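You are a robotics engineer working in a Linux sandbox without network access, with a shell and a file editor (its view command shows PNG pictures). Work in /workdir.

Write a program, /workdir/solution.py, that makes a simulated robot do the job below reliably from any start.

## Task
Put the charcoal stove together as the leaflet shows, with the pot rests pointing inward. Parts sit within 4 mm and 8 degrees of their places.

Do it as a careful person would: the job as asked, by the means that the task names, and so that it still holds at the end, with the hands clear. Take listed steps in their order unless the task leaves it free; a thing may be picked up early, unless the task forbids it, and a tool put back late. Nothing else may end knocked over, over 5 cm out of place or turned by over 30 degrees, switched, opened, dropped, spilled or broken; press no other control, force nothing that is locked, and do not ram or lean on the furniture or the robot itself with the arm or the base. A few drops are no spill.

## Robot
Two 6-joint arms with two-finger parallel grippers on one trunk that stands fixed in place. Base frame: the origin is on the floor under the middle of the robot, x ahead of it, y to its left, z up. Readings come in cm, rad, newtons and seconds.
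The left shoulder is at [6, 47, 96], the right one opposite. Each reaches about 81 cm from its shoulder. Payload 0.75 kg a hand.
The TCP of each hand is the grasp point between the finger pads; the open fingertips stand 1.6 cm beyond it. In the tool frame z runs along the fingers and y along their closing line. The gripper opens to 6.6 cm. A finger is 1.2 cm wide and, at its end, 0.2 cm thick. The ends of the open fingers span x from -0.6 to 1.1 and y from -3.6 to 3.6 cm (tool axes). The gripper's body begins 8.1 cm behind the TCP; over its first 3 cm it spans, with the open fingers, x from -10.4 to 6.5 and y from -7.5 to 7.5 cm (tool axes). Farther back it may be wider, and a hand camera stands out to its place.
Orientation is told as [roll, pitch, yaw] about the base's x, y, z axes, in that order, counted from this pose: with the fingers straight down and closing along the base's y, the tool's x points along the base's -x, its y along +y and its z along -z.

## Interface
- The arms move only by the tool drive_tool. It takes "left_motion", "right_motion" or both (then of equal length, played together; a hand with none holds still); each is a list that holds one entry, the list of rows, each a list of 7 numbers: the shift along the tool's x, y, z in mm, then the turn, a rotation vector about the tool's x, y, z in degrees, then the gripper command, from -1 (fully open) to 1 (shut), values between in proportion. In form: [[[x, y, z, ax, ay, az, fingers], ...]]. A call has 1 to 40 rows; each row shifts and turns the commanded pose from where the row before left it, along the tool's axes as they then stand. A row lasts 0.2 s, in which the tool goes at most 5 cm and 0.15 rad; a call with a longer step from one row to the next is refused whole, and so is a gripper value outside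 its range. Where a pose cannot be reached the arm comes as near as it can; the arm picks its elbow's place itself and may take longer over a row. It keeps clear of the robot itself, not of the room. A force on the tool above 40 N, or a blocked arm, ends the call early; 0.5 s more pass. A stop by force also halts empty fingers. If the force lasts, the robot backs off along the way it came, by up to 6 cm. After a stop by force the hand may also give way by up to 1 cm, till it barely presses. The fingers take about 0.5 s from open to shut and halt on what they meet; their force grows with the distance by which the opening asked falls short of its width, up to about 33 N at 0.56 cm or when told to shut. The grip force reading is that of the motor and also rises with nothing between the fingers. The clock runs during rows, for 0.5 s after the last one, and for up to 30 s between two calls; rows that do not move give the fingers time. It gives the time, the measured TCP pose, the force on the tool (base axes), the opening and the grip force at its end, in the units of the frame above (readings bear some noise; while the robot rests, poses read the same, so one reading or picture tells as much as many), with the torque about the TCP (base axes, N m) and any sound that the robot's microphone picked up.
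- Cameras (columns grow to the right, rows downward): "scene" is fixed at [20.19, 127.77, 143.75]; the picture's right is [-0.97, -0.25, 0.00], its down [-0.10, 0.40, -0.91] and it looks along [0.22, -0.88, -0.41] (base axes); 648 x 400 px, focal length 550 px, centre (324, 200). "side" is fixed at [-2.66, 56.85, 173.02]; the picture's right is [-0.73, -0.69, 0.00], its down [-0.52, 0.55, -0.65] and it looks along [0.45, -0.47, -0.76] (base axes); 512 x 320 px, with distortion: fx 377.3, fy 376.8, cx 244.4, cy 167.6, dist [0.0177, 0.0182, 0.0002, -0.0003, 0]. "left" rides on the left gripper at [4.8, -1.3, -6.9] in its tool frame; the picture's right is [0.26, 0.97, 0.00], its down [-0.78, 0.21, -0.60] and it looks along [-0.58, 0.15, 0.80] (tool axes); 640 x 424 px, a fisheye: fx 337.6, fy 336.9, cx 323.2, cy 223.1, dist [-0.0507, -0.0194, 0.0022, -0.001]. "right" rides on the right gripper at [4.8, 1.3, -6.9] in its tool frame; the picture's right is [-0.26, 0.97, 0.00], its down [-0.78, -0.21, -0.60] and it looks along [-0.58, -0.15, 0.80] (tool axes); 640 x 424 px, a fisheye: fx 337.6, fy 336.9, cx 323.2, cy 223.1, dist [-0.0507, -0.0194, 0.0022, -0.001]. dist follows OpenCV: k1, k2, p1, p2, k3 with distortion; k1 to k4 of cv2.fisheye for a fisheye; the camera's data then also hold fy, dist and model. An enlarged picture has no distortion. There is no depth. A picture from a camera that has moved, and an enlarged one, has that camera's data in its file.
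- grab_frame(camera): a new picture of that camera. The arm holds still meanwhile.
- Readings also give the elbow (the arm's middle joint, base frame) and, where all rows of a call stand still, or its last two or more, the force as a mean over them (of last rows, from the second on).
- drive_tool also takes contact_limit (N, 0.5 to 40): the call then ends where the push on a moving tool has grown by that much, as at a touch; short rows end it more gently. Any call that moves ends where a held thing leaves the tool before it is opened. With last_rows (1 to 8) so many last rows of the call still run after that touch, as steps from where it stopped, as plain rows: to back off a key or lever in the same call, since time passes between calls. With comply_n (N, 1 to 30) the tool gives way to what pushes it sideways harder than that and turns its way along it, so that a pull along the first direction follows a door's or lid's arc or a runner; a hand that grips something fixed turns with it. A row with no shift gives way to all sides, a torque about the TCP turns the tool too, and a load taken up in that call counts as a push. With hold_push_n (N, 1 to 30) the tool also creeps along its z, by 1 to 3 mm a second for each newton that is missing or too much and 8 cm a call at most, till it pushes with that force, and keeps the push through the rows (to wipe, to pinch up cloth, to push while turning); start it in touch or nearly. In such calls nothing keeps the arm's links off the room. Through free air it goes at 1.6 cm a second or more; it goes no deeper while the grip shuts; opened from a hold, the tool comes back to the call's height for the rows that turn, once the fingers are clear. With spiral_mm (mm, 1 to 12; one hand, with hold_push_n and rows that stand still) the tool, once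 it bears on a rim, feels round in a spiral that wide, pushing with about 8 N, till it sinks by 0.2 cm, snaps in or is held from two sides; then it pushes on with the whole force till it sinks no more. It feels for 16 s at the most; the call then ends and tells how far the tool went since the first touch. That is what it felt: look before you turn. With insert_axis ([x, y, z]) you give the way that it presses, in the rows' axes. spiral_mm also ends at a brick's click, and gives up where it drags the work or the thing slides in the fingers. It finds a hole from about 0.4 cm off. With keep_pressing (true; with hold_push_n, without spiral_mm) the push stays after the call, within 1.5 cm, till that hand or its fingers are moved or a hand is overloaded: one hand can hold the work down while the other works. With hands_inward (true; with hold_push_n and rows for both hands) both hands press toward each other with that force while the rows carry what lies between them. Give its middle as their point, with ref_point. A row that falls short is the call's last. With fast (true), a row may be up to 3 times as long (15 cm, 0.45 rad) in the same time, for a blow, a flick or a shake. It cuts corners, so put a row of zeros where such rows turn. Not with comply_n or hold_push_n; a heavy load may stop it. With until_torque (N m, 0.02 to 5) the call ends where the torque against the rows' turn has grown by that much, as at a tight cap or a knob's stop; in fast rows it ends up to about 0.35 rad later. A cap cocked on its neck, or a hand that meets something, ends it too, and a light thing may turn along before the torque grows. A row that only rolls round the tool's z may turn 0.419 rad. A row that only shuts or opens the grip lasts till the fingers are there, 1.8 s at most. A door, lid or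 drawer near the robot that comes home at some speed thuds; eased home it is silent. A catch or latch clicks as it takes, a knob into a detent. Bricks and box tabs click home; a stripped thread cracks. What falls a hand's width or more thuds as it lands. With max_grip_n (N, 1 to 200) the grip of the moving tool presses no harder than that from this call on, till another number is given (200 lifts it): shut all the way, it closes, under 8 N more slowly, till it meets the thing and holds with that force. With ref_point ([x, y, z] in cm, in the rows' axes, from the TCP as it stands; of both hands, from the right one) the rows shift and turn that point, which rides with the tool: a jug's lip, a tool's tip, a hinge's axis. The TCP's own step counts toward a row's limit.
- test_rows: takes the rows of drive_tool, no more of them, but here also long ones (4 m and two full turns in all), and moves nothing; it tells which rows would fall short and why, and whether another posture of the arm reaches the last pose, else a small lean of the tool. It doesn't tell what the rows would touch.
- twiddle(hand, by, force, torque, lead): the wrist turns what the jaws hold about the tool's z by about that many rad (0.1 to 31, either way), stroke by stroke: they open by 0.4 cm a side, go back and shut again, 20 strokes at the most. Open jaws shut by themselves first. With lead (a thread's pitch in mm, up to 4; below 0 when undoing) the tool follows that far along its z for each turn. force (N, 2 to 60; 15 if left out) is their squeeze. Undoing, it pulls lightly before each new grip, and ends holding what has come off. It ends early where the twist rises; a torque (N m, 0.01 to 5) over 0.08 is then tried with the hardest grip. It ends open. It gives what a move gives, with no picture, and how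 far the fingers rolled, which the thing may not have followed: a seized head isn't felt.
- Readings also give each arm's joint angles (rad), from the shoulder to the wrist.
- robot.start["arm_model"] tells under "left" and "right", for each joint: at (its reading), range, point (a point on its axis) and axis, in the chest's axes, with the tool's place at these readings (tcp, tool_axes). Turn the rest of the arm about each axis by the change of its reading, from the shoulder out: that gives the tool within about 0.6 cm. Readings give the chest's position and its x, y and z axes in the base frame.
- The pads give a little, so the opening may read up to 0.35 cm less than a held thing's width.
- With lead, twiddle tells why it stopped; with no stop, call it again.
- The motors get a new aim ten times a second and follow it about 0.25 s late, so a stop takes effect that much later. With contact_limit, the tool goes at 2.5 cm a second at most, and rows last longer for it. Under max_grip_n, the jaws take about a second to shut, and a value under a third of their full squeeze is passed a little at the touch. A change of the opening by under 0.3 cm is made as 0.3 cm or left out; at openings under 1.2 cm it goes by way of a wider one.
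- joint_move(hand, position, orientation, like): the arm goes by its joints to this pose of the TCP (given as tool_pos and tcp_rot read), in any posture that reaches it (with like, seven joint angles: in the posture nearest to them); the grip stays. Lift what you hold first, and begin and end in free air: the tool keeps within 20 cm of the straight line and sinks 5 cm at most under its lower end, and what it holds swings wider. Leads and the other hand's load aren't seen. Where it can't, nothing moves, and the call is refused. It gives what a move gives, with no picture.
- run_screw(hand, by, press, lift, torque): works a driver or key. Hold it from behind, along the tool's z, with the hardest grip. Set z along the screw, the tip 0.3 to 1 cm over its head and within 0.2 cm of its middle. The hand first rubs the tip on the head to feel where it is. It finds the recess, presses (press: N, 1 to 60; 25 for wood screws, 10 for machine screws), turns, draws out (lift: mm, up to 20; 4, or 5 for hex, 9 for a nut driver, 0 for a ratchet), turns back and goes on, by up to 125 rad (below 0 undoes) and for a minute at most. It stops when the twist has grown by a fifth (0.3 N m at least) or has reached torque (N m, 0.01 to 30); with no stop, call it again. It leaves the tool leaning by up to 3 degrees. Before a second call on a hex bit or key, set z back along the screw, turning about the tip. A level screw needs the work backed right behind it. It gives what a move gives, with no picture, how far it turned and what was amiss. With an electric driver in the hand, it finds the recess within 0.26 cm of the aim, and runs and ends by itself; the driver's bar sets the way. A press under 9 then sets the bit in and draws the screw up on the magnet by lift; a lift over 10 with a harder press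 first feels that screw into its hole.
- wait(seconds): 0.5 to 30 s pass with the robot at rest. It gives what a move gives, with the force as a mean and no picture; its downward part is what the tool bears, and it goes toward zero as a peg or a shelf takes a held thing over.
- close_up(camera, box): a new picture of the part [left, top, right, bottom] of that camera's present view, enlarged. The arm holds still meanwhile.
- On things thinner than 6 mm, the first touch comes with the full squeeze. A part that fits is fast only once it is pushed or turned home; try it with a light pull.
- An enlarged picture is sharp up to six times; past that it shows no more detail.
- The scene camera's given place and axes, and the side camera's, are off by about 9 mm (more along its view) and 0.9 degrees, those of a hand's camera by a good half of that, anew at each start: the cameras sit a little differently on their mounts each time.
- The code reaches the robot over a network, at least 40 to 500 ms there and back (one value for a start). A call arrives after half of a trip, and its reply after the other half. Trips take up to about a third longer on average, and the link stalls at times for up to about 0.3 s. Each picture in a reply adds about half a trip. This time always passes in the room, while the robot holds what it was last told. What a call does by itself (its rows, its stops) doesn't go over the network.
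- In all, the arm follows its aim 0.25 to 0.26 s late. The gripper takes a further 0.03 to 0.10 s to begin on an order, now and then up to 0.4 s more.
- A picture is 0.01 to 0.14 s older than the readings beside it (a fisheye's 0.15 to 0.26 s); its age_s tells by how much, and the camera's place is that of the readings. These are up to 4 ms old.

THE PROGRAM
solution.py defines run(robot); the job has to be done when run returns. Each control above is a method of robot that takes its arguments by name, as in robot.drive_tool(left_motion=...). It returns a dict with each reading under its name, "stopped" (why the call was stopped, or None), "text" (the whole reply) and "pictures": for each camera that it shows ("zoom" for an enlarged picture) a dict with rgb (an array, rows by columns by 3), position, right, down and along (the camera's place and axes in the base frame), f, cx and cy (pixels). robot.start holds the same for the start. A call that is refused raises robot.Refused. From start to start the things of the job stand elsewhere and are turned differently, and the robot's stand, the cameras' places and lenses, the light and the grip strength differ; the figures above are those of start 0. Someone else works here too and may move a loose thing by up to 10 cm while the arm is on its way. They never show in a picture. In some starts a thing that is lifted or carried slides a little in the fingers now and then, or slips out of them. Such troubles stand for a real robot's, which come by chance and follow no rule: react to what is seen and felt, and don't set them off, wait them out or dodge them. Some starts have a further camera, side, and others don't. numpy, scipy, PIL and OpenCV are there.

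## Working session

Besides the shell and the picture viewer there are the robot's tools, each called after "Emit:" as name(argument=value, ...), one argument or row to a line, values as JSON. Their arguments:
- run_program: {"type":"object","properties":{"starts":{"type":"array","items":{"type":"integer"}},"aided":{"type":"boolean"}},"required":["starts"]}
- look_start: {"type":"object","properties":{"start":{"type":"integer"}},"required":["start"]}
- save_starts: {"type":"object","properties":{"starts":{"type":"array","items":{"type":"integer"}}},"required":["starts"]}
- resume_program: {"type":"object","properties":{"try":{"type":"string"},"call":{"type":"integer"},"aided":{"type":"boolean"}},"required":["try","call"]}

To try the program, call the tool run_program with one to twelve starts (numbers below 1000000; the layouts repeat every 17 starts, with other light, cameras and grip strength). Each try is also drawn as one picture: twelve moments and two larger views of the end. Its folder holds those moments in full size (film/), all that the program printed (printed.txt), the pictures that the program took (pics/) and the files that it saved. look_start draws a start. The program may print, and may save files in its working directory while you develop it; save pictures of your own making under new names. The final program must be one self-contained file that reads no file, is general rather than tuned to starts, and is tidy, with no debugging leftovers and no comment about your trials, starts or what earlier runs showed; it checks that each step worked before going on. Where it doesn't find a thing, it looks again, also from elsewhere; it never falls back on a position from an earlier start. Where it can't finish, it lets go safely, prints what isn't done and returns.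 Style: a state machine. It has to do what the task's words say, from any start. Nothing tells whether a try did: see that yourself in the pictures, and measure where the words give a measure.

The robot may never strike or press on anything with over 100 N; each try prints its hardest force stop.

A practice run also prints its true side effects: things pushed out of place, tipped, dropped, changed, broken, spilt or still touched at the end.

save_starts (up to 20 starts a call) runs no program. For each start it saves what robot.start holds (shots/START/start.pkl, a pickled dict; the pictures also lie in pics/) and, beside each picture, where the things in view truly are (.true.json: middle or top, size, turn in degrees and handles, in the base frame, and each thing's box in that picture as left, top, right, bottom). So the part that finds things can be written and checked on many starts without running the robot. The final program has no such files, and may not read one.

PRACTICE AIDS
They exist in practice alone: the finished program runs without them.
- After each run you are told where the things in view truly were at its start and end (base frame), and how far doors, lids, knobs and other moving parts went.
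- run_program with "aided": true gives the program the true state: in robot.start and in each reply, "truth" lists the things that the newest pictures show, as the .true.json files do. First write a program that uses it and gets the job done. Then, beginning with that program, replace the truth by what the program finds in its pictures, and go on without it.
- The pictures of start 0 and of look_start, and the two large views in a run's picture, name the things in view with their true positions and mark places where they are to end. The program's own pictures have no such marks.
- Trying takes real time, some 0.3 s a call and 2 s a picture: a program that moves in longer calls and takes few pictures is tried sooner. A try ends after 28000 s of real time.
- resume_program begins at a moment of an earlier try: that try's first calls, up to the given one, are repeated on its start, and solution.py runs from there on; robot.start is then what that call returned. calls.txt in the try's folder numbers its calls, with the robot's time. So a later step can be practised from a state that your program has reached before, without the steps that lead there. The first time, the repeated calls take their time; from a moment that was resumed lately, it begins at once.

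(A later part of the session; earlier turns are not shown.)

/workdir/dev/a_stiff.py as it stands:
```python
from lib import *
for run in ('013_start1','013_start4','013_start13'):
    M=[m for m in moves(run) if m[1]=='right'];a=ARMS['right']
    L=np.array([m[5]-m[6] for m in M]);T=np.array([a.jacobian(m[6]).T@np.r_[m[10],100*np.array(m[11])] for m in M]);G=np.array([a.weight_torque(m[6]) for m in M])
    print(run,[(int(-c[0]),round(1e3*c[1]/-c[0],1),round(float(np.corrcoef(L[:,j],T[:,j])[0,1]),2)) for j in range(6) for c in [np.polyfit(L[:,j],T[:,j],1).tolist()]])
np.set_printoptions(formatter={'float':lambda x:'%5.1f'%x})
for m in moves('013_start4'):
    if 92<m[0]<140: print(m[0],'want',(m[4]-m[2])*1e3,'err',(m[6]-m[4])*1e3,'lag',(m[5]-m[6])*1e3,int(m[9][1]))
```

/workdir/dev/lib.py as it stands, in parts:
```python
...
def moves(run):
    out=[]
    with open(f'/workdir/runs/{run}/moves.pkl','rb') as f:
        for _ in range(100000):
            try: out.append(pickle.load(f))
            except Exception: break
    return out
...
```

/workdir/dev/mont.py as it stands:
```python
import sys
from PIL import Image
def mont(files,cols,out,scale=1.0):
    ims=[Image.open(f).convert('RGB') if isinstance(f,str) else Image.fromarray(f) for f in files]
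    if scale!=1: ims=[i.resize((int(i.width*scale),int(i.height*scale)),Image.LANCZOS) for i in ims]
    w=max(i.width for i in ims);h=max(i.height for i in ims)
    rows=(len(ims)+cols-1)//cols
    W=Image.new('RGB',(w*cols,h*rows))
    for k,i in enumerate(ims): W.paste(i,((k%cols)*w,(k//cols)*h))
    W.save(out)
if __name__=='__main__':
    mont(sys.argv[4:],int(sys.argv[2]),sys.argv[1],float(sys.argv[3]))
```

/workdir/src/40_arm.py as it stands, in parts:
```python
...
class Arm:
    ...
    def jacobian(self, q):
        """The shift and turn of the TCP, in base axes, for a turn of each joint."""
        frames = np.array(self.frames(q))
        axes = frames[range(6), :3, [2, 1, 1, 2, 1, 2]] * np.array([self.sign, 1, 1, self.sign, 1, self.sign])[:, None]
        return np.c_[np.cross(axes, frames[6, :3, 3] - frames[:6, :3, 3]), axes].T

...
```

```bash
cd /workdir/dev; sed -i 's/,int(m\[9\]\[1\]))/,m[9][1:])/; s/92<m\[0\]<140/92<m[0]<166/' a_stiff.py; timeout 100 python3 a_stiff.py | tail -n +4 | sed 's/(True,)//; s/(False,)/C/'; python3 - <<'E'
from lib import *
p=pickle.load(open('/workdir/shots/0/start.pkl','rb'))['pictures']['scene']
for u,v in((455,345),(462,175)):
    d=p['along']+p['right']*(u-p['cx'])/p['f']+p['down']*(v-p['cy'])/p['f']
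    print([ (p['position']+d*(z-p['position'][2])/d[2]).round(1) for z in(83.3,81)])
E
```

```text
94 want [724.6 485.3 -970.3 -390.9  22.4 3973.5] err [  3.9   0.1  -5.1 -13.6   3.0   6.5] lag [  0.6  -1.0  12.2   2.9  -8.4   7.3] ()
96 want [-58.9 112.5 -177.9 110.8  97.0 -101.3] err [ -3.6   3.2  -6.4   1.8   9.6  -5.7] lag [ -6.2  -4.3   2.0   5.2 -11.4   0.8] 
98 want [  4.9  -9.3  39.7  -8.0 -38.9  13.1] err [ -4.8   8.5  -0.7   6.0  -0.8   0.9] lag [  6.1 -30.7  14.0  -3.1  -9.8   7.4] 
100 want [  6.3  -8.7   1.9  -7.8  -1.9   0.7] err [ -2.2   7.7  -1.7   1.8   7.7  -0.7] lag [  7.8 -38.2  15.6  -4.4 -18.0   6.5] 
102 want [  2.7  -9.1   4.9  -3.3 -10.3   2.1] err [  0.5  -1.5   0.7   1.3  -3.6  -0.1] lag [  6.4 -33.7  14.2  -5.0 -11.3   7.8] 
104 want [ -0.5   0.2   2.6  -1.0   1.3   0.8] err [  0.6  -1.8   9.5  -1.0  -4.6  -0.8] lag [ -2.0 -16.0   5.1  -2.1  -6.3   6.8] 
106 want [ -0.4   1.7  -9.8   0.6   4.5   1.0] err [  0.4  -1.6   1.4  -0.6  -0.8   2.0] lag [ -1.8  -3.3  -2.0   2.4  -6.5   4.8] 
108 want [ -0.4   7.1  21.5   0.2 -26.5   3.8] err [  1.3  -7.6  -5.7  -5.6  -1.5   2.2] lag [ -2.6   3.9  15.1   6.4 -10.6   4.9] C
110 want [ -0.4  -6.8 -19.7   4.2  35.3  -8.8] err [  1.0  -4.6 -10.4  -1.0   6.4   2.8] lag [ -2.3 -29.4   8.7   5.5 -13.3  -2.4] 
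112 want [ -0.4   5.0  31.7  -0.4 -29.1   2.2] err [  0.4  -0.0  -1.4  -4.6  -3.6   3.8] lag [ -1.8  -2.3  14.3   4.3 -11.0   2.7] 
114 want [  0.2  -2.5   4.5   2.9   1.1  -2.4] err [ -0.1  -2.8  14.7   2.2  -3.8  -3.6] lag [  0.9 -27.7  -0.7   3.4  -6.8   0.9] 
116 want [  0.2   2.4 -14.5  -1.6   2.8   3.4] err [ -0.4   6.8  -5.2  -3.6   4.9  -4.4] lag [  1.4  -8.5   7.3  -0.2 -13.4   8.7] 
118 want [ -0.1  -7.9   7.5   4.4  -5.8   4.3] err [  0.2   6.2  -7.0   6.7  -0.8  -1.3] lag [ -0.6 -36.2  13.6  -2.0 -11.5   8.5] 
120 want [ -0.4  -5.6   6.1  -6.3   1.4   1.2] err [  0.2  -1.4  -0.9  -0.7  -2.7   2.8] lag [ -1.6 -32.5  11.8  -1.5  -8.7   4.4] 
122 want [  0.4   0.4   3.0  -1.1   0.8  -1.8] err [ -0.0  -0.7   4.4  -4.9  -2.4   1.8] lag [  2.0 -15.7   7.0   3.4  -7.8  -1.7] 
124 want [ -0.6   1.9  -6.9   6.4   3.8  -3.1] err [  0.1  -2.7   6.1  -0.5  -8.1   1.1] lag [ -2.4  -4.2   0.1   2.2  -1.1  -2.3] 
126 want [  0.2   2.0  -4.8  -0.1   7.2  -0.4] err [ -0.1  -0.8   3.5   0.1  -3.3   0.4] lag [  0.9  -4.2  -1.7   1.1  -1.0   0.8] 
128 want [  0.2   6.6  19.2  -1.3 -25.0   6.1] err [ -0.5  -6.7   2.6   1.3  -7.0   0.9] lag [  1.5   2.1   4.6  -0.8  -0.6   5.2] C
130 want [  0.5   6.3  -2.9  -2.0   7.6  -0.6] err [ -0.4  -5.1   4.7   0.0  -2.9   0.6] lag [  2.4   0.6  -4.8   0.4   0.5  -0.1] C
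132 want [  0.4  16.9  25.5  -2.3 -38.2   8.5] err [  0.1  -6.1  -2.6  -1.4   0.1   0.5] lag [  1.8   1.5   9.9   1.8  -7.7   5.6] C
134 want [ -0.6 -14.7 -64.6   6.0  85.1 -20.6] err [  0.6  -2.9   6.5  -2.0  -2.4   0.6] lag [ -3.1 -29.4  -6.7   4.1  -0.1  -2.5] 
136 want [ -0.9   7.7   6.2   2.8 -13.3   2.0] err [  0.6  -1.6  -2.4  -4.9  -2.4   5.0] lag [ -4.8  -1.5   5.8   8.7  -3.8   0.8] 
138 want [ -0.5   1.4   2.1   3.8   2.7  -4.5] err [ -0.2  -0.5   0.9   2.9   2.8   3.5] lag [ -2.4  -2.4   4.5   3.7  -2.9  -6.7] 
140 want [  0.2   0.9  -1.0  -2.3  -2.8  -3.7] err [  0.2  -1.0   0.6   2.6  -1.5  -0.3] lag [  0.0  -6.3  -4.3  -0.1  -3.2  -5.2] 
142 want [  0.1   0.1   1.0  -3.4   0.3   1.2] err [ -0.3  -0.4  -1.1  -1.6  -0.2  -1.2] lag [  0.4 -13.8   4.0   1.9  -2.3   1.6] 
144 want [  0.9  -1.2   4.2  -0.2  -2.1   2.4] err [ -0.7   0.5   9.2   0.2  -6.8  -2.4] lag [  4.0 -26.7  -4.0   2.8   3.1   4.3] 
146 want [  0.1   1.2 -12.1   1.6   9.5   1.2] err [  0.1  -2.8   4.9   3.4   0.1  -1.2] lag [ -0.0  -1.6 -12.3   1.6   0.3   3.6] 
148 want [ -0.1   3.9  -6.8  -2.8   1.0   0.6] err [ -0.0  -4.2   6.7   2.7  -2.9  -0.6] lag [ -0.7   4.5 -17.7  -2.2   3.3   2.2] 
150 want [ -0.1   4.2  -6.7  -2.7   3.8   0.9] err [  0.1   2.2 -10.5   2.8   8.2  -2.9] lag [ -0.7   0.7  -4.2  -4.2  -6.8   5.1] 
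152 want [ -0.1   4.7  30.5  -3.9 -34.7   8.2] err [ -0.4  -4.5   1.2   0.8  -5.8  -1.2] lag [ -0.2   6.2  -1.2  -3.7   3.6   6.2] C
154 want [  0.1   3.7  -0.3  -0.9   5.2   1.1] err [ -0.4   3.9  -5.0  -1.2   3.3   4.9] lag [  0.8  -2.3  -0.3  -0.8  -5.5  -1.1] C
156 want [  0.2   7.4  36.8  -1.8 -45.7   5.2] err [  0.2   0.2  -7.7  -1.5   5.3   1.8] lag [  0.4   1.5   7.7  -1.4  -7.5   3.2] C
158 want [ -0.1  -0.6   8.7   0.7  -6.6  -1.2] err [  0.2   0.8  -8.8  -2.3  10.4  -2.8] lag [ -0.8 -20.0   8.9   2.7 -12.6   0.4] C
160 want [ -0.0  -1.2   9.4   1.4 -10.8   3.5] err [  0.0   0.5  -7.1  -1.4   4.5   3.5] lag [ -0.3 -26.0   7.1   2.6  -6.7   1.5] C
162 want [ -0.3  14.2  32.4  -0.3 -43.2   5.0] err [ -0.1   0.9 -10.0  -1.2   4.9   2.0] lag [ -1.2   0.8  10.0   0.0  -7.1   3.0] C
164 want [ -0.9   0.1   7.3   2.3  -3.8  -3.8] err [  1.2  -0.2  -0.8  -2.3   0.3   0.8] lag [ -5.2 -12.6   0.8   3.7  -2.5  -4.2] C
[array([17.1, 50.4, 83.3]), array([17. , 47.4, 81. ])]
[array([ 17.9, -29. ,  83.3]), array([ 17.8, -35. ,  81. ])]
```

```bash
cd /workdir/dev; cat > a_stiff.py <<'E'
from lib import *
np.set_printoptions(formatter={'float':lambda x:'%5.0f'%x})
a=ARMS['right']
M=[m for m in moves('013_start4') if 97<m[0]<152]
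for m in M:
    T=-a.jacobian(m[6]).T@np.r_[m[10],100*np.array(m[11])]
    print(m[0],'dq',(m[6]-m[2])*1e3,'lag',(m[5]-m[6])*1e3,'tau',T)
print(M[0][6]*100)
E
timeout 100 python3 a_stiff.py; grep -m3 -n "drive_tool" ../runs/013_start4/calls.txt | cut -c1-300; python3 -c "
import pickle;s=pickle.load(open('/workdir/shots/0/start.pkl','rb'));print([j['range'] for j in s['arm_model']['right']['joints']])"
```

```text
98 dq [    0    -1    39    -2   -40    14] lag [    6   -31    14    -3   -10     7] tau [  -24   -42   118    -0   154     2]
100 dq [    4    -1     0    -6     6     0] lag [    8   -38    16    -4   -18     6] tau [  -31  -130   -65   -21     5     1]
102 dq [    3   -11     6    -2   -14     2] lag [    6   -34    14    -5   -11     8] tau [  -18   -13   131     4   152     5]
104 dq [    0    -2    12    -2    -3     0] lag [   -2   -16     5    -2    -6     7] tau [  -44   -83   -42   -18     1     2]
106 dq [   -0     0    -8     0     4     3] lag [   -2    -3    -2     2    -7     5] tau [   77   -99  -179     9  -141    -2]
108 dq [    1    -0    16    -5   -28     6] lag [   -3     4    15     6   -11     5] tau [  -72   546   322    18    37     5]
110 dq [    1   -11   -30     3    42    -6] lag [   -2   -29     9     5   -13    -2] tau [   47  -136  -114     1   -51    -3]
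112 dq [    0     5    30    -5   -33     6] lag [   -2    -2    14     4   -11     3] tau [   20    99    71    20    22     7]
114 dq [    0    -5    19     5    -3    -6] lag [    1   -28    -1     3    -7     1] tau [   19  -155   -93    -7   -15    -2]
116 dq [   -0     9   -20    -5     8    -1] lag [    1    -9     7    -0   -13     9] tau [   20  -112  -153   -16  -103    -2]
118 dq [    0    -2     1    11    -7     3] lag [   -1   -36    14    -2   -11     9] tau [  -73   -31   116    -9   143     2]
120 dq [   -0    -7     5    -7    -1     4] lag [   -2   -33    12    -1    -9     4] tau [   -4   -27   141    13   166     4]
122 dq [    0    -0     7    -6    -2     0] lag [    2   -16     7     3    -8    -2] tau [    4   -77   -16   -10    26    -2]
124 dq [   -1    -1    -1     6    -4    -2] lag [   -2    -4     0     2    -1    -2] tau [  -61    14    45   -14    40    -6]
126 dq [    0     1    -1    -0     4     0] lag [    1    -4    -2     1    -1     1] tau [   33  -145  -155    -8   -89     2]
128 dq [   -0    -0    22     0   -32     7] lag [    2     2     5    -1    -1     5] tau [  -15    70    55     1    20     2]
130 dq [    0     1     2    -2     5     0] lag [    2     1    -5     0     0    -0] tau [   59  -106  -180    -4  -133     3]
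132 dq [    1    11    23    -4   -38     9] lag [    2     2    10     2    -8     6] tau [  -84    34    46   -15    31     5]
134 dq [    0   -18   -58     4    83   -20] lag [   -3   -29    -7     4    -0    -2] tau [  -49  -169  -117   -36   -34    -6]
136 dq [   -0     6     4    -2   -16     7] lag [   -5    -2     6     9    -4     1] tau [   -8    74    72     8    35    -1]
138 dq [   -1     1     3     7     5    -1] lag [   -2    -2     4     4    -3    -7] tau [   16   -15   -12     8    -4    -2]
140 dq [    0    -0    -0     0    -4    -4] lag [    0    -6    -4    -0    -3    -5] tau [  -28  -131  -153   -31   -92    -4]
142 dq [   -0    -0    -0    -5     0     0] lag [    0   -14     4     2    -2     2] tau [   -0   -46    -2    -1    27     4]
144 dq [    0    -1    13     0    -9     0] lag [    4   -27    -4     3     3     4] tau [  -25   -50   111    -3   147     1]
146 dq [    0    -2    -7     5    10     0] lag [   -0    -2   -12     2     0     4] tau [   37  -137  -197   -11  -138    -1]
148 dq [   -0    -0    -0    -0    -2     0] lag [   -1     5   -18    -2     3     2] tau [    4  -125  -186   -21  -133    -3]
150 dq [   -0     6   -17     0    12    -2] lag [   -1     1    -4    -4    -7     5] tau [   25   -70  -134   -10  -110    -2]
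[  101    90    76   -28   137    98]
1:1 4.0 s drive_tool
6:6 15.1 s drive_tool
9:9 22.1 s drive_toolTraceback (most recent call last):
  File "<string>", line 2, in <module>
    import pickle;s=pickle.load(open('/workdir/shots/0/start.pkl','rb'));print([j['range'] for j in s['arm_model']['right']['joints']])
                                                                                                    ~~~~~~~~~~~~~~~~~~~~~~~^^^^^^^^^^
KeyError: 'joints'
```

```bash
cd /workdir; ls; ls src dev runs; wc -l src/*.py; cat dev/build.sh; cat dev/wrap.py
```

```text
__pycache__
dev
pics
runs
shots
solution.py
src
start0
dev:
a_err.py
a_err2.py
a_find.py
a_stiff.py
body1.pkl
body2.pkl
build.sh
cmp.py
err.pkl
f_body.py
f_body3.py
f_finger.py
f_parts.py
fingers.pkl
geom_old.py
kin0.py
lib.py
mfit.py
mont.py
mount4.pkl
p_plan.py
p_st.py
show.py
v1.py
v2.py
v3.py
v4.py
v5.py
wrap.py
x_collect.py
x_lenient.py

runs:
002_start0
003_start1
004_start1
005_start1
006_start0
006_start1
006_start15
006_start3
006_start4
006_start7
006_start9
007_start15
007_start3
007_start6
007_start7
007_start9
008_start4
009_start22
009_start3
009_start5
010_start0
010_start1
010_start10
010_start15
010_start5
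010_start8
011_start1
012_start1
012_start4
013_start1
013_start13
013_start4
013_start9

src:
10_geom.py
20_shapes.py
30_vision.py
40_arm.py
50_kinds.py
60_world.py
70_plan.py
75_station.py
80_moves.py
90_job.py
  200 src/10_geom.py
   91 src/20_shapes.py
  215 src/30_vision.py
  191 src/40_arm.py
  132 src/50_kinds.py
  369 src/60_world.py
  205 src/70_plan.py
   63 src/75_station.py
  171 src/80_moves.py
  165 src/90_job.py
 1802 total
#!/bin/bash
# usage: [LIMIT=s] [STOP=expr] [RESUME="('011_start0',55)"] dev/build.sh [final]
cd /workdir; cat src/*.py > solution.py
if [ "$1" != final ]; then cat dev/wrap.py $EXTRA >> solution.py; echo "LIMIT=${LIMIT:-2400}; STOP=\"${STOP}\"; RESUME=${RESUME:-None}" >> solution.py; fi
python3 -m py_compile solution.py && wc -l solution.py


# ================= dev wrapper
import os, time, pickle, threading, traceback
cv2.setNumThreads(1)
np.set_printoptions(precision=2, suppress=True, linewidth=200)
class Spy:
    def __init__(s, r, n=0): s.r, s.start, s.Refused, s.n, s.t, s.truth, s.last = r, r.start, r.Refused, n, 0, [], {}
    def __getattr__(s, name):
        def call(**k):
            rep = getattr(s.r, name)(**k); s.n += 1; s.t = rep.get('time', s.t)
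            if name == 'grab_frame': s.truth = rep.pop('truth', []); s.pic = rep['pictures'][k['camera']]
            else: s.last = rep
            if rep['stopped'] or name == 'joint_move' or 'as far as' in rep['text']: LOG('!!', name, rep['text'][:300].replace('\n', ' | '))
            for key in rep:
                if 'sound' in key or 'heard' in key: LOG('!! sound', rep[key])
            return rep
        return call
_log = open('log.txt', 'w'); _rec = open('views.pkl', 'wb'); _mov = open('moves.pkl', 'wb'); _t0 = time.time()
def LOG(*a): print('%d %.0fs' % (SPY.n, SPY.t), *a, file=_log, flush=True)
def _st(T): s = to_step(T); return '[%.2f %.2f %.2f|%.1f %.1f %.1f]' % (*s[:3], *np.degrees(s[3:]))
def _mid(th, T): return _st(shift(*-th.kind.middle) @ T @ shift(*th.kind.middle))
def _patch(c, n):
    def deco(f):
        old = getattr(c, n); setattr(c, n, functools.wraps(old)(lambda *a, **k: f(old, *a, **k)))
    return deco
_merits = []; _merit = merit
def merit(*a): _merits.append(_merit(*a)); return _merits[-1]
_off = off_course
def off_course(*a): r = _off(*a); LOG('   off beside %.2f short %.2f' % r); return r
def _snap(W, h, tag): pickle.dump((SPY.n, tag, h.name, h.arm.opening, h.camera.local, h.pose, [(x.kind.name, isinstance(x.kind, Rack), x.seen_from(h.camera)[0]) for x in W.known()]), _rec); _rec.flush()
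@_patch(World, 'view')
def _(old, W, h):
    v = old(W, h); pickle.dump((SPY.n, 'pic', {**SPY.pic, 'rgb': cv2.imencode('.jpg', v.rgb, [cv2.IMWRITE_JPEG_QUALITY, 96, cv2.IMWRITE_JPEG_SAMPLING_FACTOR, cv2.IMWRITE_JPEG_SAMPLING_FACTOR_444])[1]}, h.wood, SPY.truth), _rec); _snap(W, h, 'before'); return v
@_patch(World, 'measure')
def _(old, W, h, v, x, *a):
    _merits.clear(); A = x.seen_from(h.camera)[0]; r = old(W, h, v, x, *a); _snap(W, h, 'after')
    if r is not None or x.kind is BODY or x.parent is h: LOG('   see', h.name[0], x.kind.name, r, np.array(_merits), _mid(x, inv(A) @ x.seen_from(h.camera)[0]), 'grip' + _st(shift(-.35, 0, -1) @ x.local @ JOB.plan.grasp @ shift(.35, 0, 1)) if x.parent is h else '')
    return r
@_patch(World, 'find')
def _(old, W, h, v, x, *a):
    r = old(W, h, v, x, *a)
    if r[0] > .4: LOG('   find', h.name[0], x.kind.name, '%.2f' % r[0], apply(r[2], x.kind.middle), round(yaw_of(r[2])), round(tilt_of(r[2])))
    return r
@_patch(World, 'settle')
def _(old, W, h, *a): old(W, h, *a); _snap(W, h, 'after')
@_patch(Rig, 'move')
def _(old, R, routes, *a, **k):
    pre = {arm: (arm.q.copy(), arm.lag.copy()) for arm in routes}; old(R, routes, *a, **k)
    for arm, q in routes.items(): pickle.dump((SPY.n, arm.name, *pre[arm], np.atleast_2d(q)[-1], arm.joints(arm.command), arm.q, arm.heading, arm.load, a, SPY.last[arm.name + '_ft_force'], SPY.last[arm.name + '_ft_torque']), _mov); _mov.flush()
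    for arm, q in routes.items(): LOG('  move', arm.name[0], arm.read_pose[:3, 3].round(1), 'err', (arm.read_pose - arm.tool(np.atleast_2d(q)[-1]))[:3, 3], 'F', np.round(SPY.last[arm.name + '_ft_force']))
@_patch(Rig, 'set_fingers')
def _(old, R, o, *a): old(R, o, *a); LOG('  fingers', [(a.name[0], round(float(v), 2), a.opening, SPY.last[a.name + '_gripper_force']) for a, v in o.items()])
def _state(old, J):
    W = J.world; p = J.plan
    J.rig.robot = W.robot = None
    class P(pickle.Pickler):
        def persistent_id(s, o):
            if isinstance(o, Kind): return 'LAID_OUT[%d]' % LAID_OUT.index(o) if isinstance(o, Rack) else [n for n, k in globals().items() if k is o][0]
            if isinstance(o, type) and globals().get(o.__name__) is o: return o.__name__
            if isinstance(o, Exception): return 'None'
    with open('state_%d.pkl' % SPY.n, 'ab') as f: P(f).dump((old.__name__, J.__dict__))
    J.rig.robot = W.robot = SPY
    LOG('STATE', old.__name__, '(%.0f real %.0f cpu)' % (time.time() - _t0, time.process_time()), *((p.thing.kind.name, p.hand.name, 'seat', p.seat, 'cost %.1f' % p.cost, 'at', p.thing.middle.round(1), 'tilt %.0f' % (180 - tilt_of(p.thing.pose @ p.grasp)), p.grasp[:3, 3].round(1)) if old.__name__ == 'pick' else ()))
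    if STOP and eval(STOP, globals(), dict(state=old.__name__, J=J, W=W, p=p)): return None
    r = old(J)
    if old.__name__ == 'check' and p.thing.parent is W.body: LOG('CHECK', p.thing.kind.name, p.thing.seat, _mid(p.thing, inv(nearest_seat(p.thing)[1]) @ p.thing.local))
    if old.__name__ in ('survey', 'move_body'): LOG('WORLD %.2f' % W.bench.pose[2, 3], *['%s(%.1f %.1f %.0f)' % (x.kind.name[:5], *x.middle[:2], yaw_of(x.pose)) for x in W.known()])
    return r
for _n in 'survey choose pick put check move_body review recover'.split(): _patch(Job, _n)(_state)
def run(robot):
    global SPY, JOB
    dog = threading.Timer(LIMIT, lambda: (print('WATCHDOG', flush=True), os._exit(3))); dog.daemon = True; dog.start()
    SPY = Spy(robot, RESUME[1] if RESUME else 0); JOB = Job(SPY)
    if RESUME:
        class U(pickle.Unpickler):
            def persistent_load(s, i): return eval(i)
        name, d = U(open('/workdir/runs/%s/state_%d.pkl' % RESUME, 'rb')).load()
        JOB.__dict__.update(d); JOB.rig.robot = JOB.world.robot = SPY; Job.survey = getattr(Job, name)
    try: JOB.run()
    except Exception: traceback.print_exc(-4); LOG('CRASH', traceback.format_exc())
    LOG('END (%.0f real %.0f cpu)' % (time.time() - _t0, time.process_time())); dog.cancel()
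```

```bash
cd /workdir; cat src/10_geom.py src/20_shapes.py
```

```text
import dataclasses
import functools
import itertools
import operator

import cv2
import numpy as np
from scipy import ndimage
from scipy.spatial import ConvexHull, KDTree
from scipy.spatial.transform import Rotation

inv, norm, rad = np.linalg.inv, np.linalg.norm, np.radians
first = operator.itemgetter(0)
X, Y, Z = np.eye(3)


# ---------------------------------------------------------------- poses

def pose(R=None, p=None):
    T = np.eye(4)
    if R is not None:
        T[:3, :3] = R
    if p is not None:
        T[:3, 3] = p
    return T


def shift(x=0.0, y=0.0, z=0.0):
    return pose(p=(x, y, z))


def turn(axis, degrees):
    i, j = {"x": (1, 2), "y": (2, 0), "z": (0, 1)}[axis]
    c, s = np.cos(rad(degrees)), np.sin(rad(degrees))
    T = np.zeros(np.shape(c) + (4, 4)) + np.eye(4)
    T[..., i, i], T[..., i, j], T[..., j, i], T[..., j, j] = c, -s, s, c
    return T


def to_pose(step):
    """The pose of a step: a shift and a rotation vector."""
    return pose(Rotation.from_rotvec(step[3:]).as_matrix(), step[:3])


def to_step(T):
    return np.r_[T[:3, 3], Rotation.from_matrix(T[:3, :3]).as_rotvec()]


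def adjoint(T):
    """Carries a small step in the frame T over to the frame that T is given in."""
    A = np.zeros((6, 6))
    A[:3, :3] = A[3:, 3:] = T[:3, :3]
    A[:3, 3:] = np.cross(T[:3, 3], T[:3, :3].T).T
    return A


def apply(T, points):
    return np.asarray(points, float) @ T[:3, :3].T + T[:3, 3]


def unit(v):
    return v / np.maximum(norm(v, axis=-1, keepdims=True), 1e-12)


def dot(a, b):
    return np.einsum("...i,...i->...", a, b)


def angle_between(A, B):
    return np.degrees(np.arccos(np.clip((np.sum(A[:3, :3] * B[:3, :3]) - 1) / 2, -1, 1)))


def yaw_of(T):
    return np.degrees(np.arctan2(T[1, 0] - T[0, 1], T[0, 0] + T[1, 1]))


def tilt_of(T):
    return np.degrees(np.arccos(np.clip(T[2, 2], -1, 1)))


def blend(A, B, t):
    R = A[:3, :3] @ Rotation.from_rotvec(t * to_step(inv(A) @ B)[3:]).as_matrix()
    return pose(R, (1 - t) * A[:3, 3] + t * B[:3, 3])


# ---------------------------------------------------------------- shapes

class Shape:
    """A rigid body: triangles that hide things, and edges to look for in pictures.

    An edge holds its two ends and the normals of its two faces. A sharp edge
    shows from all sides, a smooth one only as an outline.
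    """

    def __init__(self, triangles, edges, sharp, rounding):
        self.triangles, self.edges, self.sharp, self.rounding = triangles, edges, sharp, rounding

    def at(self, T):
        edges = self.edges @ T[:3, :3].T
        edges[:, :2] += T[:3, 3]
        return Shape(apply(T, self.triangles), edges, self.sharp, self.rounding)

    def mirrored(self):
        image = self.at(np.diag([1.0, -1, 1, 1]))
        return Shape(image.triangles[:, ::-1], image.edges, self.sharp, self.rounding)

    def without_edges(self, where=lambda x, y, z: np.ones(len(x), bool)):
        keep = ~where(*self.edges[:, :2].mean(1).T)
        return Shape(self.triangles, self.edges[keep], self.sharp[keep], self.rounding[keep])

    def surface(self, count):
        """Points spread over the surface, and the normals there."""
        a, b, c = self.triangles.transpose(1, 0, 2)
        normals = np.cross(b - a, c - a)
        area = np.cumsum(norm(normals, axis=1))
        i = np.searchsorted(area, (np.arange(count) + 0.5) * area[-1] / count)
        u, v = (np.arange(count)[:, None] * step % 1 for step in (0.754878, 0.569840))
        u, v = np.where(u + v > 1, (1 - u, 1 - v), (u, v))
        return a[i] + u * (b - a)[i] + v * (c - a)[i], unit(normals[i])


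def union(*shapes):
    return Shape(*(np.concatenate([getattr(s, field) for s in shapes])
                   for field in ("triangles", "edges", "sharp", "rounding")))


def loft(rings, closed=False, rounding=0.0):
    """The solid whose cross-sections are these polygons."""
    rings = np.asarray(rings, float)
    n, m = rings.shape[:2]
    corners = rings.reshape(-1, 3)
    faces = [[i * m + j, i * m + (j + 1) % m, (i + 1) % n * m + (j + 1) % m, (i + 1) % n * m + j]
             for i in range(n if closed else n - 1) for j in range(m)]
    if not closed:
        faces += [list(range(m))[::-1], list(range((n - 1) * m, n * m))]
    triangles = corners[[(f[0], f[k], f[k + 1]) for f in faces for k in range(1, len(f) - 1)]]
    outward = int(np.sign(np.linalg.det(triangles).sum()))
    spots = corners[[[f[k * len(f) // 4] for k in range(4)] for f in faces]]
    normals = outward * unit(np.cross(spots[:, 2] - spots[:, 0], spots[:, 3] - spots[:, 1]))
    sides = {}
    for face, normal in zip(faces, normals):
        for ends in zip(face, face[1:] + face[:1]):
            sides.setdefault(tuple(sorted(ends)), []).append(normal)
    edges = np.array([[corners[a], corners[b], *pair] for (a, b), pair in sides.items()])
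    sharp = dot(edges[:, 2], edges[:, 3]) < 0.85
    return Shape(triangles[:, ::outward], edges, sharp, rounding * sharp)


def prism(outline, z, rounding=0.0):
    return loft([[(x, y, level) for x, y in outline] for level in z], rounding=rounding)


def box(x, y, z, rounding=0.0):
    """Each extent is a pair of limits or one half width."""
    x, y, z = ((-e, e) if np.isscalar(e) else e for e in (x, y, z))
    return prism([(x[0], y[0]), (x[1], y[0]), (x[1], y[1]), (x[0], y[1])], z, rounding)


def lathe(profile, sweep=360, steps=48):
    """A closed (radius, z) profile swept about z, evenly to both sides of x."""
    whole = sweep == 360
    angles = rad(np.linspace(-sweep / 2, sweep / 2, steps + 1))[:steps + (not whole)]
    return loft([[(r * np.cos(a), r * np.sin(a), z) for r, z in profile] for a in angles], closed=whole)


def spindle(profile, steps=20):
    """A solid turned about z, from its (radius, z) outline."""
    angles = np.arange(steps) * 2 * np.pi / steps
    return loft([[(r * np.cos(a), r * np.sin(a), z) for a in angles] for r, z in profile])


def bent_rod(path, radius):
    """A round rod along a plane path."""
    path = np.asarray(path, float)
    legs = unit(np.diff(path, axis=0))
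    along = unit(np.r_[legs[:1], legs] + np.r_[legs, legs[-1:]])
    up = unit(np.cross(legs[0], legs[1]))
    angles = np.arange(12) * np.pi / 6
    rod = loft([[p + radius * (np.cos(a) * up + np.sin(a) * np.cross(up, d)) for a in angles]
                for p, d in zip(path, along)])
    return Shape(rod.triangles, rod.edges, np.zeros_like(rod.sharp), rod.rounding)


def hidden(points, triangles, margin=0.12):
    """Which points lie behind any of the triangles, as seen from the origin."""
    if not len(points) or not len(triangles):
        return np.zeros(len(points), bool)
    slopes, corners = points[:, :2] / points[:, 2:], triangles.transpose(1, 0, 2)
    flat, depth = corners[..., :2], corners[..., 2:]
    corners = corners[:, ~((flat < depth * slopes.min(0)).all(0) | (flat > depth * slopes.max(0)).all(0)).any(1)]
    weights = np.cross(np.roll(corners, -1, 0), np.roll(corners, -2, 0))
    volumes = dot(weights[0], corners[0])
    facing = volumes < -1e-7
    weights = (weights[:, facing].transpose(0, 2, 1) / volumes[facing]).astype(np.float32)
    points = (points - margin * unit(points)).astype(np.float32)
    found = []
    for chunk in np.array_split(points, len(points) // 256 + 1):
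        a, b, c = chunk @ weights
        found.append(((np.minimum(np.minimum(a, b), c) >= 0) & (a + b + c > 1)).any(1))
    return np.concatenate(found)


# ---------------------------------------------------------------- the stove's parts (cm)

def body_shape():
    """The origin is on the bench under the axis; the mouth faces -x."""
    shell = lathe([(10.38, 1.8), (10.38, 2.04), (10.26, 2.04), (8.05, 8.58), (10.38, 14.48), (10.12, 14.6),
                   (7.76, 8.57), (6.02, 8.57), (5.98, 7.97), (5.03, 7.97), (5.03, 1.8)])
    pieces = [shell.without_edges(lambda x, y, z: (z < 7) & ((np.hypot(x, y) < 5.5) | (x < 0) & (abs(y) < 5))),
              box((-12.29, -8), 4.43, (5.77, 6.05), 0.04), box((-13.1, -8), 5.2, (1.8, 2.04), 0.04)]
    cheek = [box((-12.29, -8), (4.15, 4.43), (2.04, 5.77)).without_edges(),
             box((-13.1, -12.79), (4.2, 5.2), (2.04, 6.05), 0.06),
             box((-12.79, -12.29), (4.91, 5.2), (2.04, 6.05), 0.06),
             box((-12.29, -12.04), (4.2, 5.2), (2.04, 6.05), 0.06)]
    leg = np.array([(3, 9.3, 12.45), (3, 12.65, 11.56), (2.71, 13.33, 11.38), (2.03, 13.62, 11.3)])
    side = union(*cheek, bent_rod(np.r_[leg, leg[::-1] * (-1, 1, 1)], 0.34))
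    socket = loft([[(11.26 + x * half, y * half, z) for x, y in ((-1, -1), (1, -1), (1, 1), (-1, 1))]
                   for half, z in ((0.83, 11.22), (0.83, 14.6), (0.747, 14.6), (0.583, 14.285))])
    rib = loft([[(6.89, y, 8.57), (8.71, y, 13.69), (9.93, y, 14.6), (7.81, y, 8.57)] for y in (-0.196, 0.196)])
    third = union(socket, rib, spindle([(0.7, 0), (0.7, 1.8)], 12).at(shift(8.1)))
    return union(*pieces, side, side.mirrored(), *(third.at(turn("z", a)) for a in (0, 120, 240)))


def pan_shapes():
    """The tray and its knob, which faces -x."""
    def outline(inset, z):
        half = [(-6.39 + inset, 3.84 - inset), (5.96 - 0.4 * inset, 3.84 - inset), (6.8 - inset, 3.26 - 0.4 * inset)]
        return [(x, -y, z) for x, y in half] + [(x, y, z) for x, y in half[::-1]]
    knob = spindle([(0.9, -10.4), (1.1, -10.2), (1.1, -8.66), (0.9, -8.46), (0.4, -8.46), (0.4, -6.39)])
    return (loft([outline(0, 0), outline(0, 2.4), outline(0.2, 2.4), outline(0.2, 0.3)]),
            knob.at(shift(z=1.3) @ turn("y", 90)))


def shutter_shapes():
    """The plate, across x, and its knob."""
    leg = box(0.13, (0.6, 4.7), (0, 2.2), 0.03).without_edges(lambda x, y, z: z > 1.6)
    plate = box(0.13, 4.7, (2.2, 5.6), 0.03).without_edges(lambda x, y, z: z < 3)
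    return union(plate, leg, leg.mirrored()), box(0.7, 1.1, (5.63, 7.4), 0.2)


def grate_shape():
    """The bars and the lug run along y."""
    bars = [box((x - 0.39, x + 0.39), np.sqrt(5.3 ** 2 - x * x), (0, 0.57), 0.04)
            .without_edges(lambda x, y, z: abs(y) > 1) for x in 1.72 * np.arange(-2, 3)]
    ring = lathe([(4.98, 0), (5.8, 0), (5.8, 0.57), (4.98, 0.57)], steps=32)
    return union(ring, box(0.5, 1.57, (0.57, 2.4), 0.1), *bars)


def lining_shape():
    """The origin is on the cone's axis; the lining lies about +x."""
    return lathe([(5.68, 0), (7.565, 0), (10.24, 7.31), (10.03, 7.62), (8.61, 7.55)], 113.4, 16)


def rest_shape():
    """The origin is the peg's tip; the arm points along -x."""
    return union(box(0.49, 0.49, (0, 5.15), 0.08), box((-5.52, 0.53), 0.6, (5.15, 6.4), 0.1))


def shutter_stand_shape():
    return union(box(2.2, 6, (0, 1.15), 0.05), box((0.22, 1.19), 4, (1.15, 2.95), 0.05),
                 box((-1.19, -0.22), 4, (1.15, 2.95), 0.05))


def rest_stand_shape():
    return union(box(2.4, 10, (0, 1.15), 0.05), box(1.4, 8, (1.15, 4.05), 0.05))


@functools.cache
def fingers_shape(opening):
    """Both fingers in the tool's frame."""
    blade = loft([[(x0, y0, z), (x1, y0, z), (x1, y1, z), (x0, y1, z)] for x0, x1, y0, y1, z in FINGER_SECTIONS])
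    finger = blade.without_edges(lambda x, y, z: z < -3.5).at(shift(y=opening / 2))
    return union(finger, finger.mirrored())


FINGER_SECTIONS = [(-0.14, 0.85, 0, 0.13, 1.6), (-1.09, 1.38, 0.26, 1.35, -1.1), (-2.04, 1.91, 0.51, 2.52, -3.8),
                   (-2.4, 2.75, 0.5, 2.52, -4.8), (-2.5, 2.88, 0.5, 2.52, -5.3), (-2.5, 2.7, 0.5, 2.52, -5.9),
                   (-2.5, 2.0, 0.5, 2.52, -8.1)]


@functools.cache
def hand_balls(opening):
    """Balls that fill out the hand: the middle of each in the tool's frame, and its radius."""
    sections, balls = np.array(FINGER_SECTIONS[::-1]), []
    for z in (1.5, 0.9, 0.1, -0.9, -2.1, -3.6, -5.2, -7):
        x0, x1, y0, y1 = (np.interp(z, sections[:, 4], sections[:, k]) for k in range(4))
        r = (y1 - y0) / 2
        balls += [(x, side * (opening / 2 + y0 + r), z, 1.2 * r) for x in (x0 + r, x1 - r) for side in (1, -1)]
    rail = [(x, y, -9.7, 2.1) for x in (-1.4, 1.4) for y in (-6, -3, 0, 3, 6)]
    cameras = [(x, y, z, r) for x, z, r in ((4.9, -8.4, 2.0), (-5, -12, 2.6), (-8.2, -12.2, 2.8)) for y in (-1.3, 1.3)]
    return np.array(balls + rail + cameras + [(0, 0, -14, 4), (0, 0, -20, 4.5)])
```

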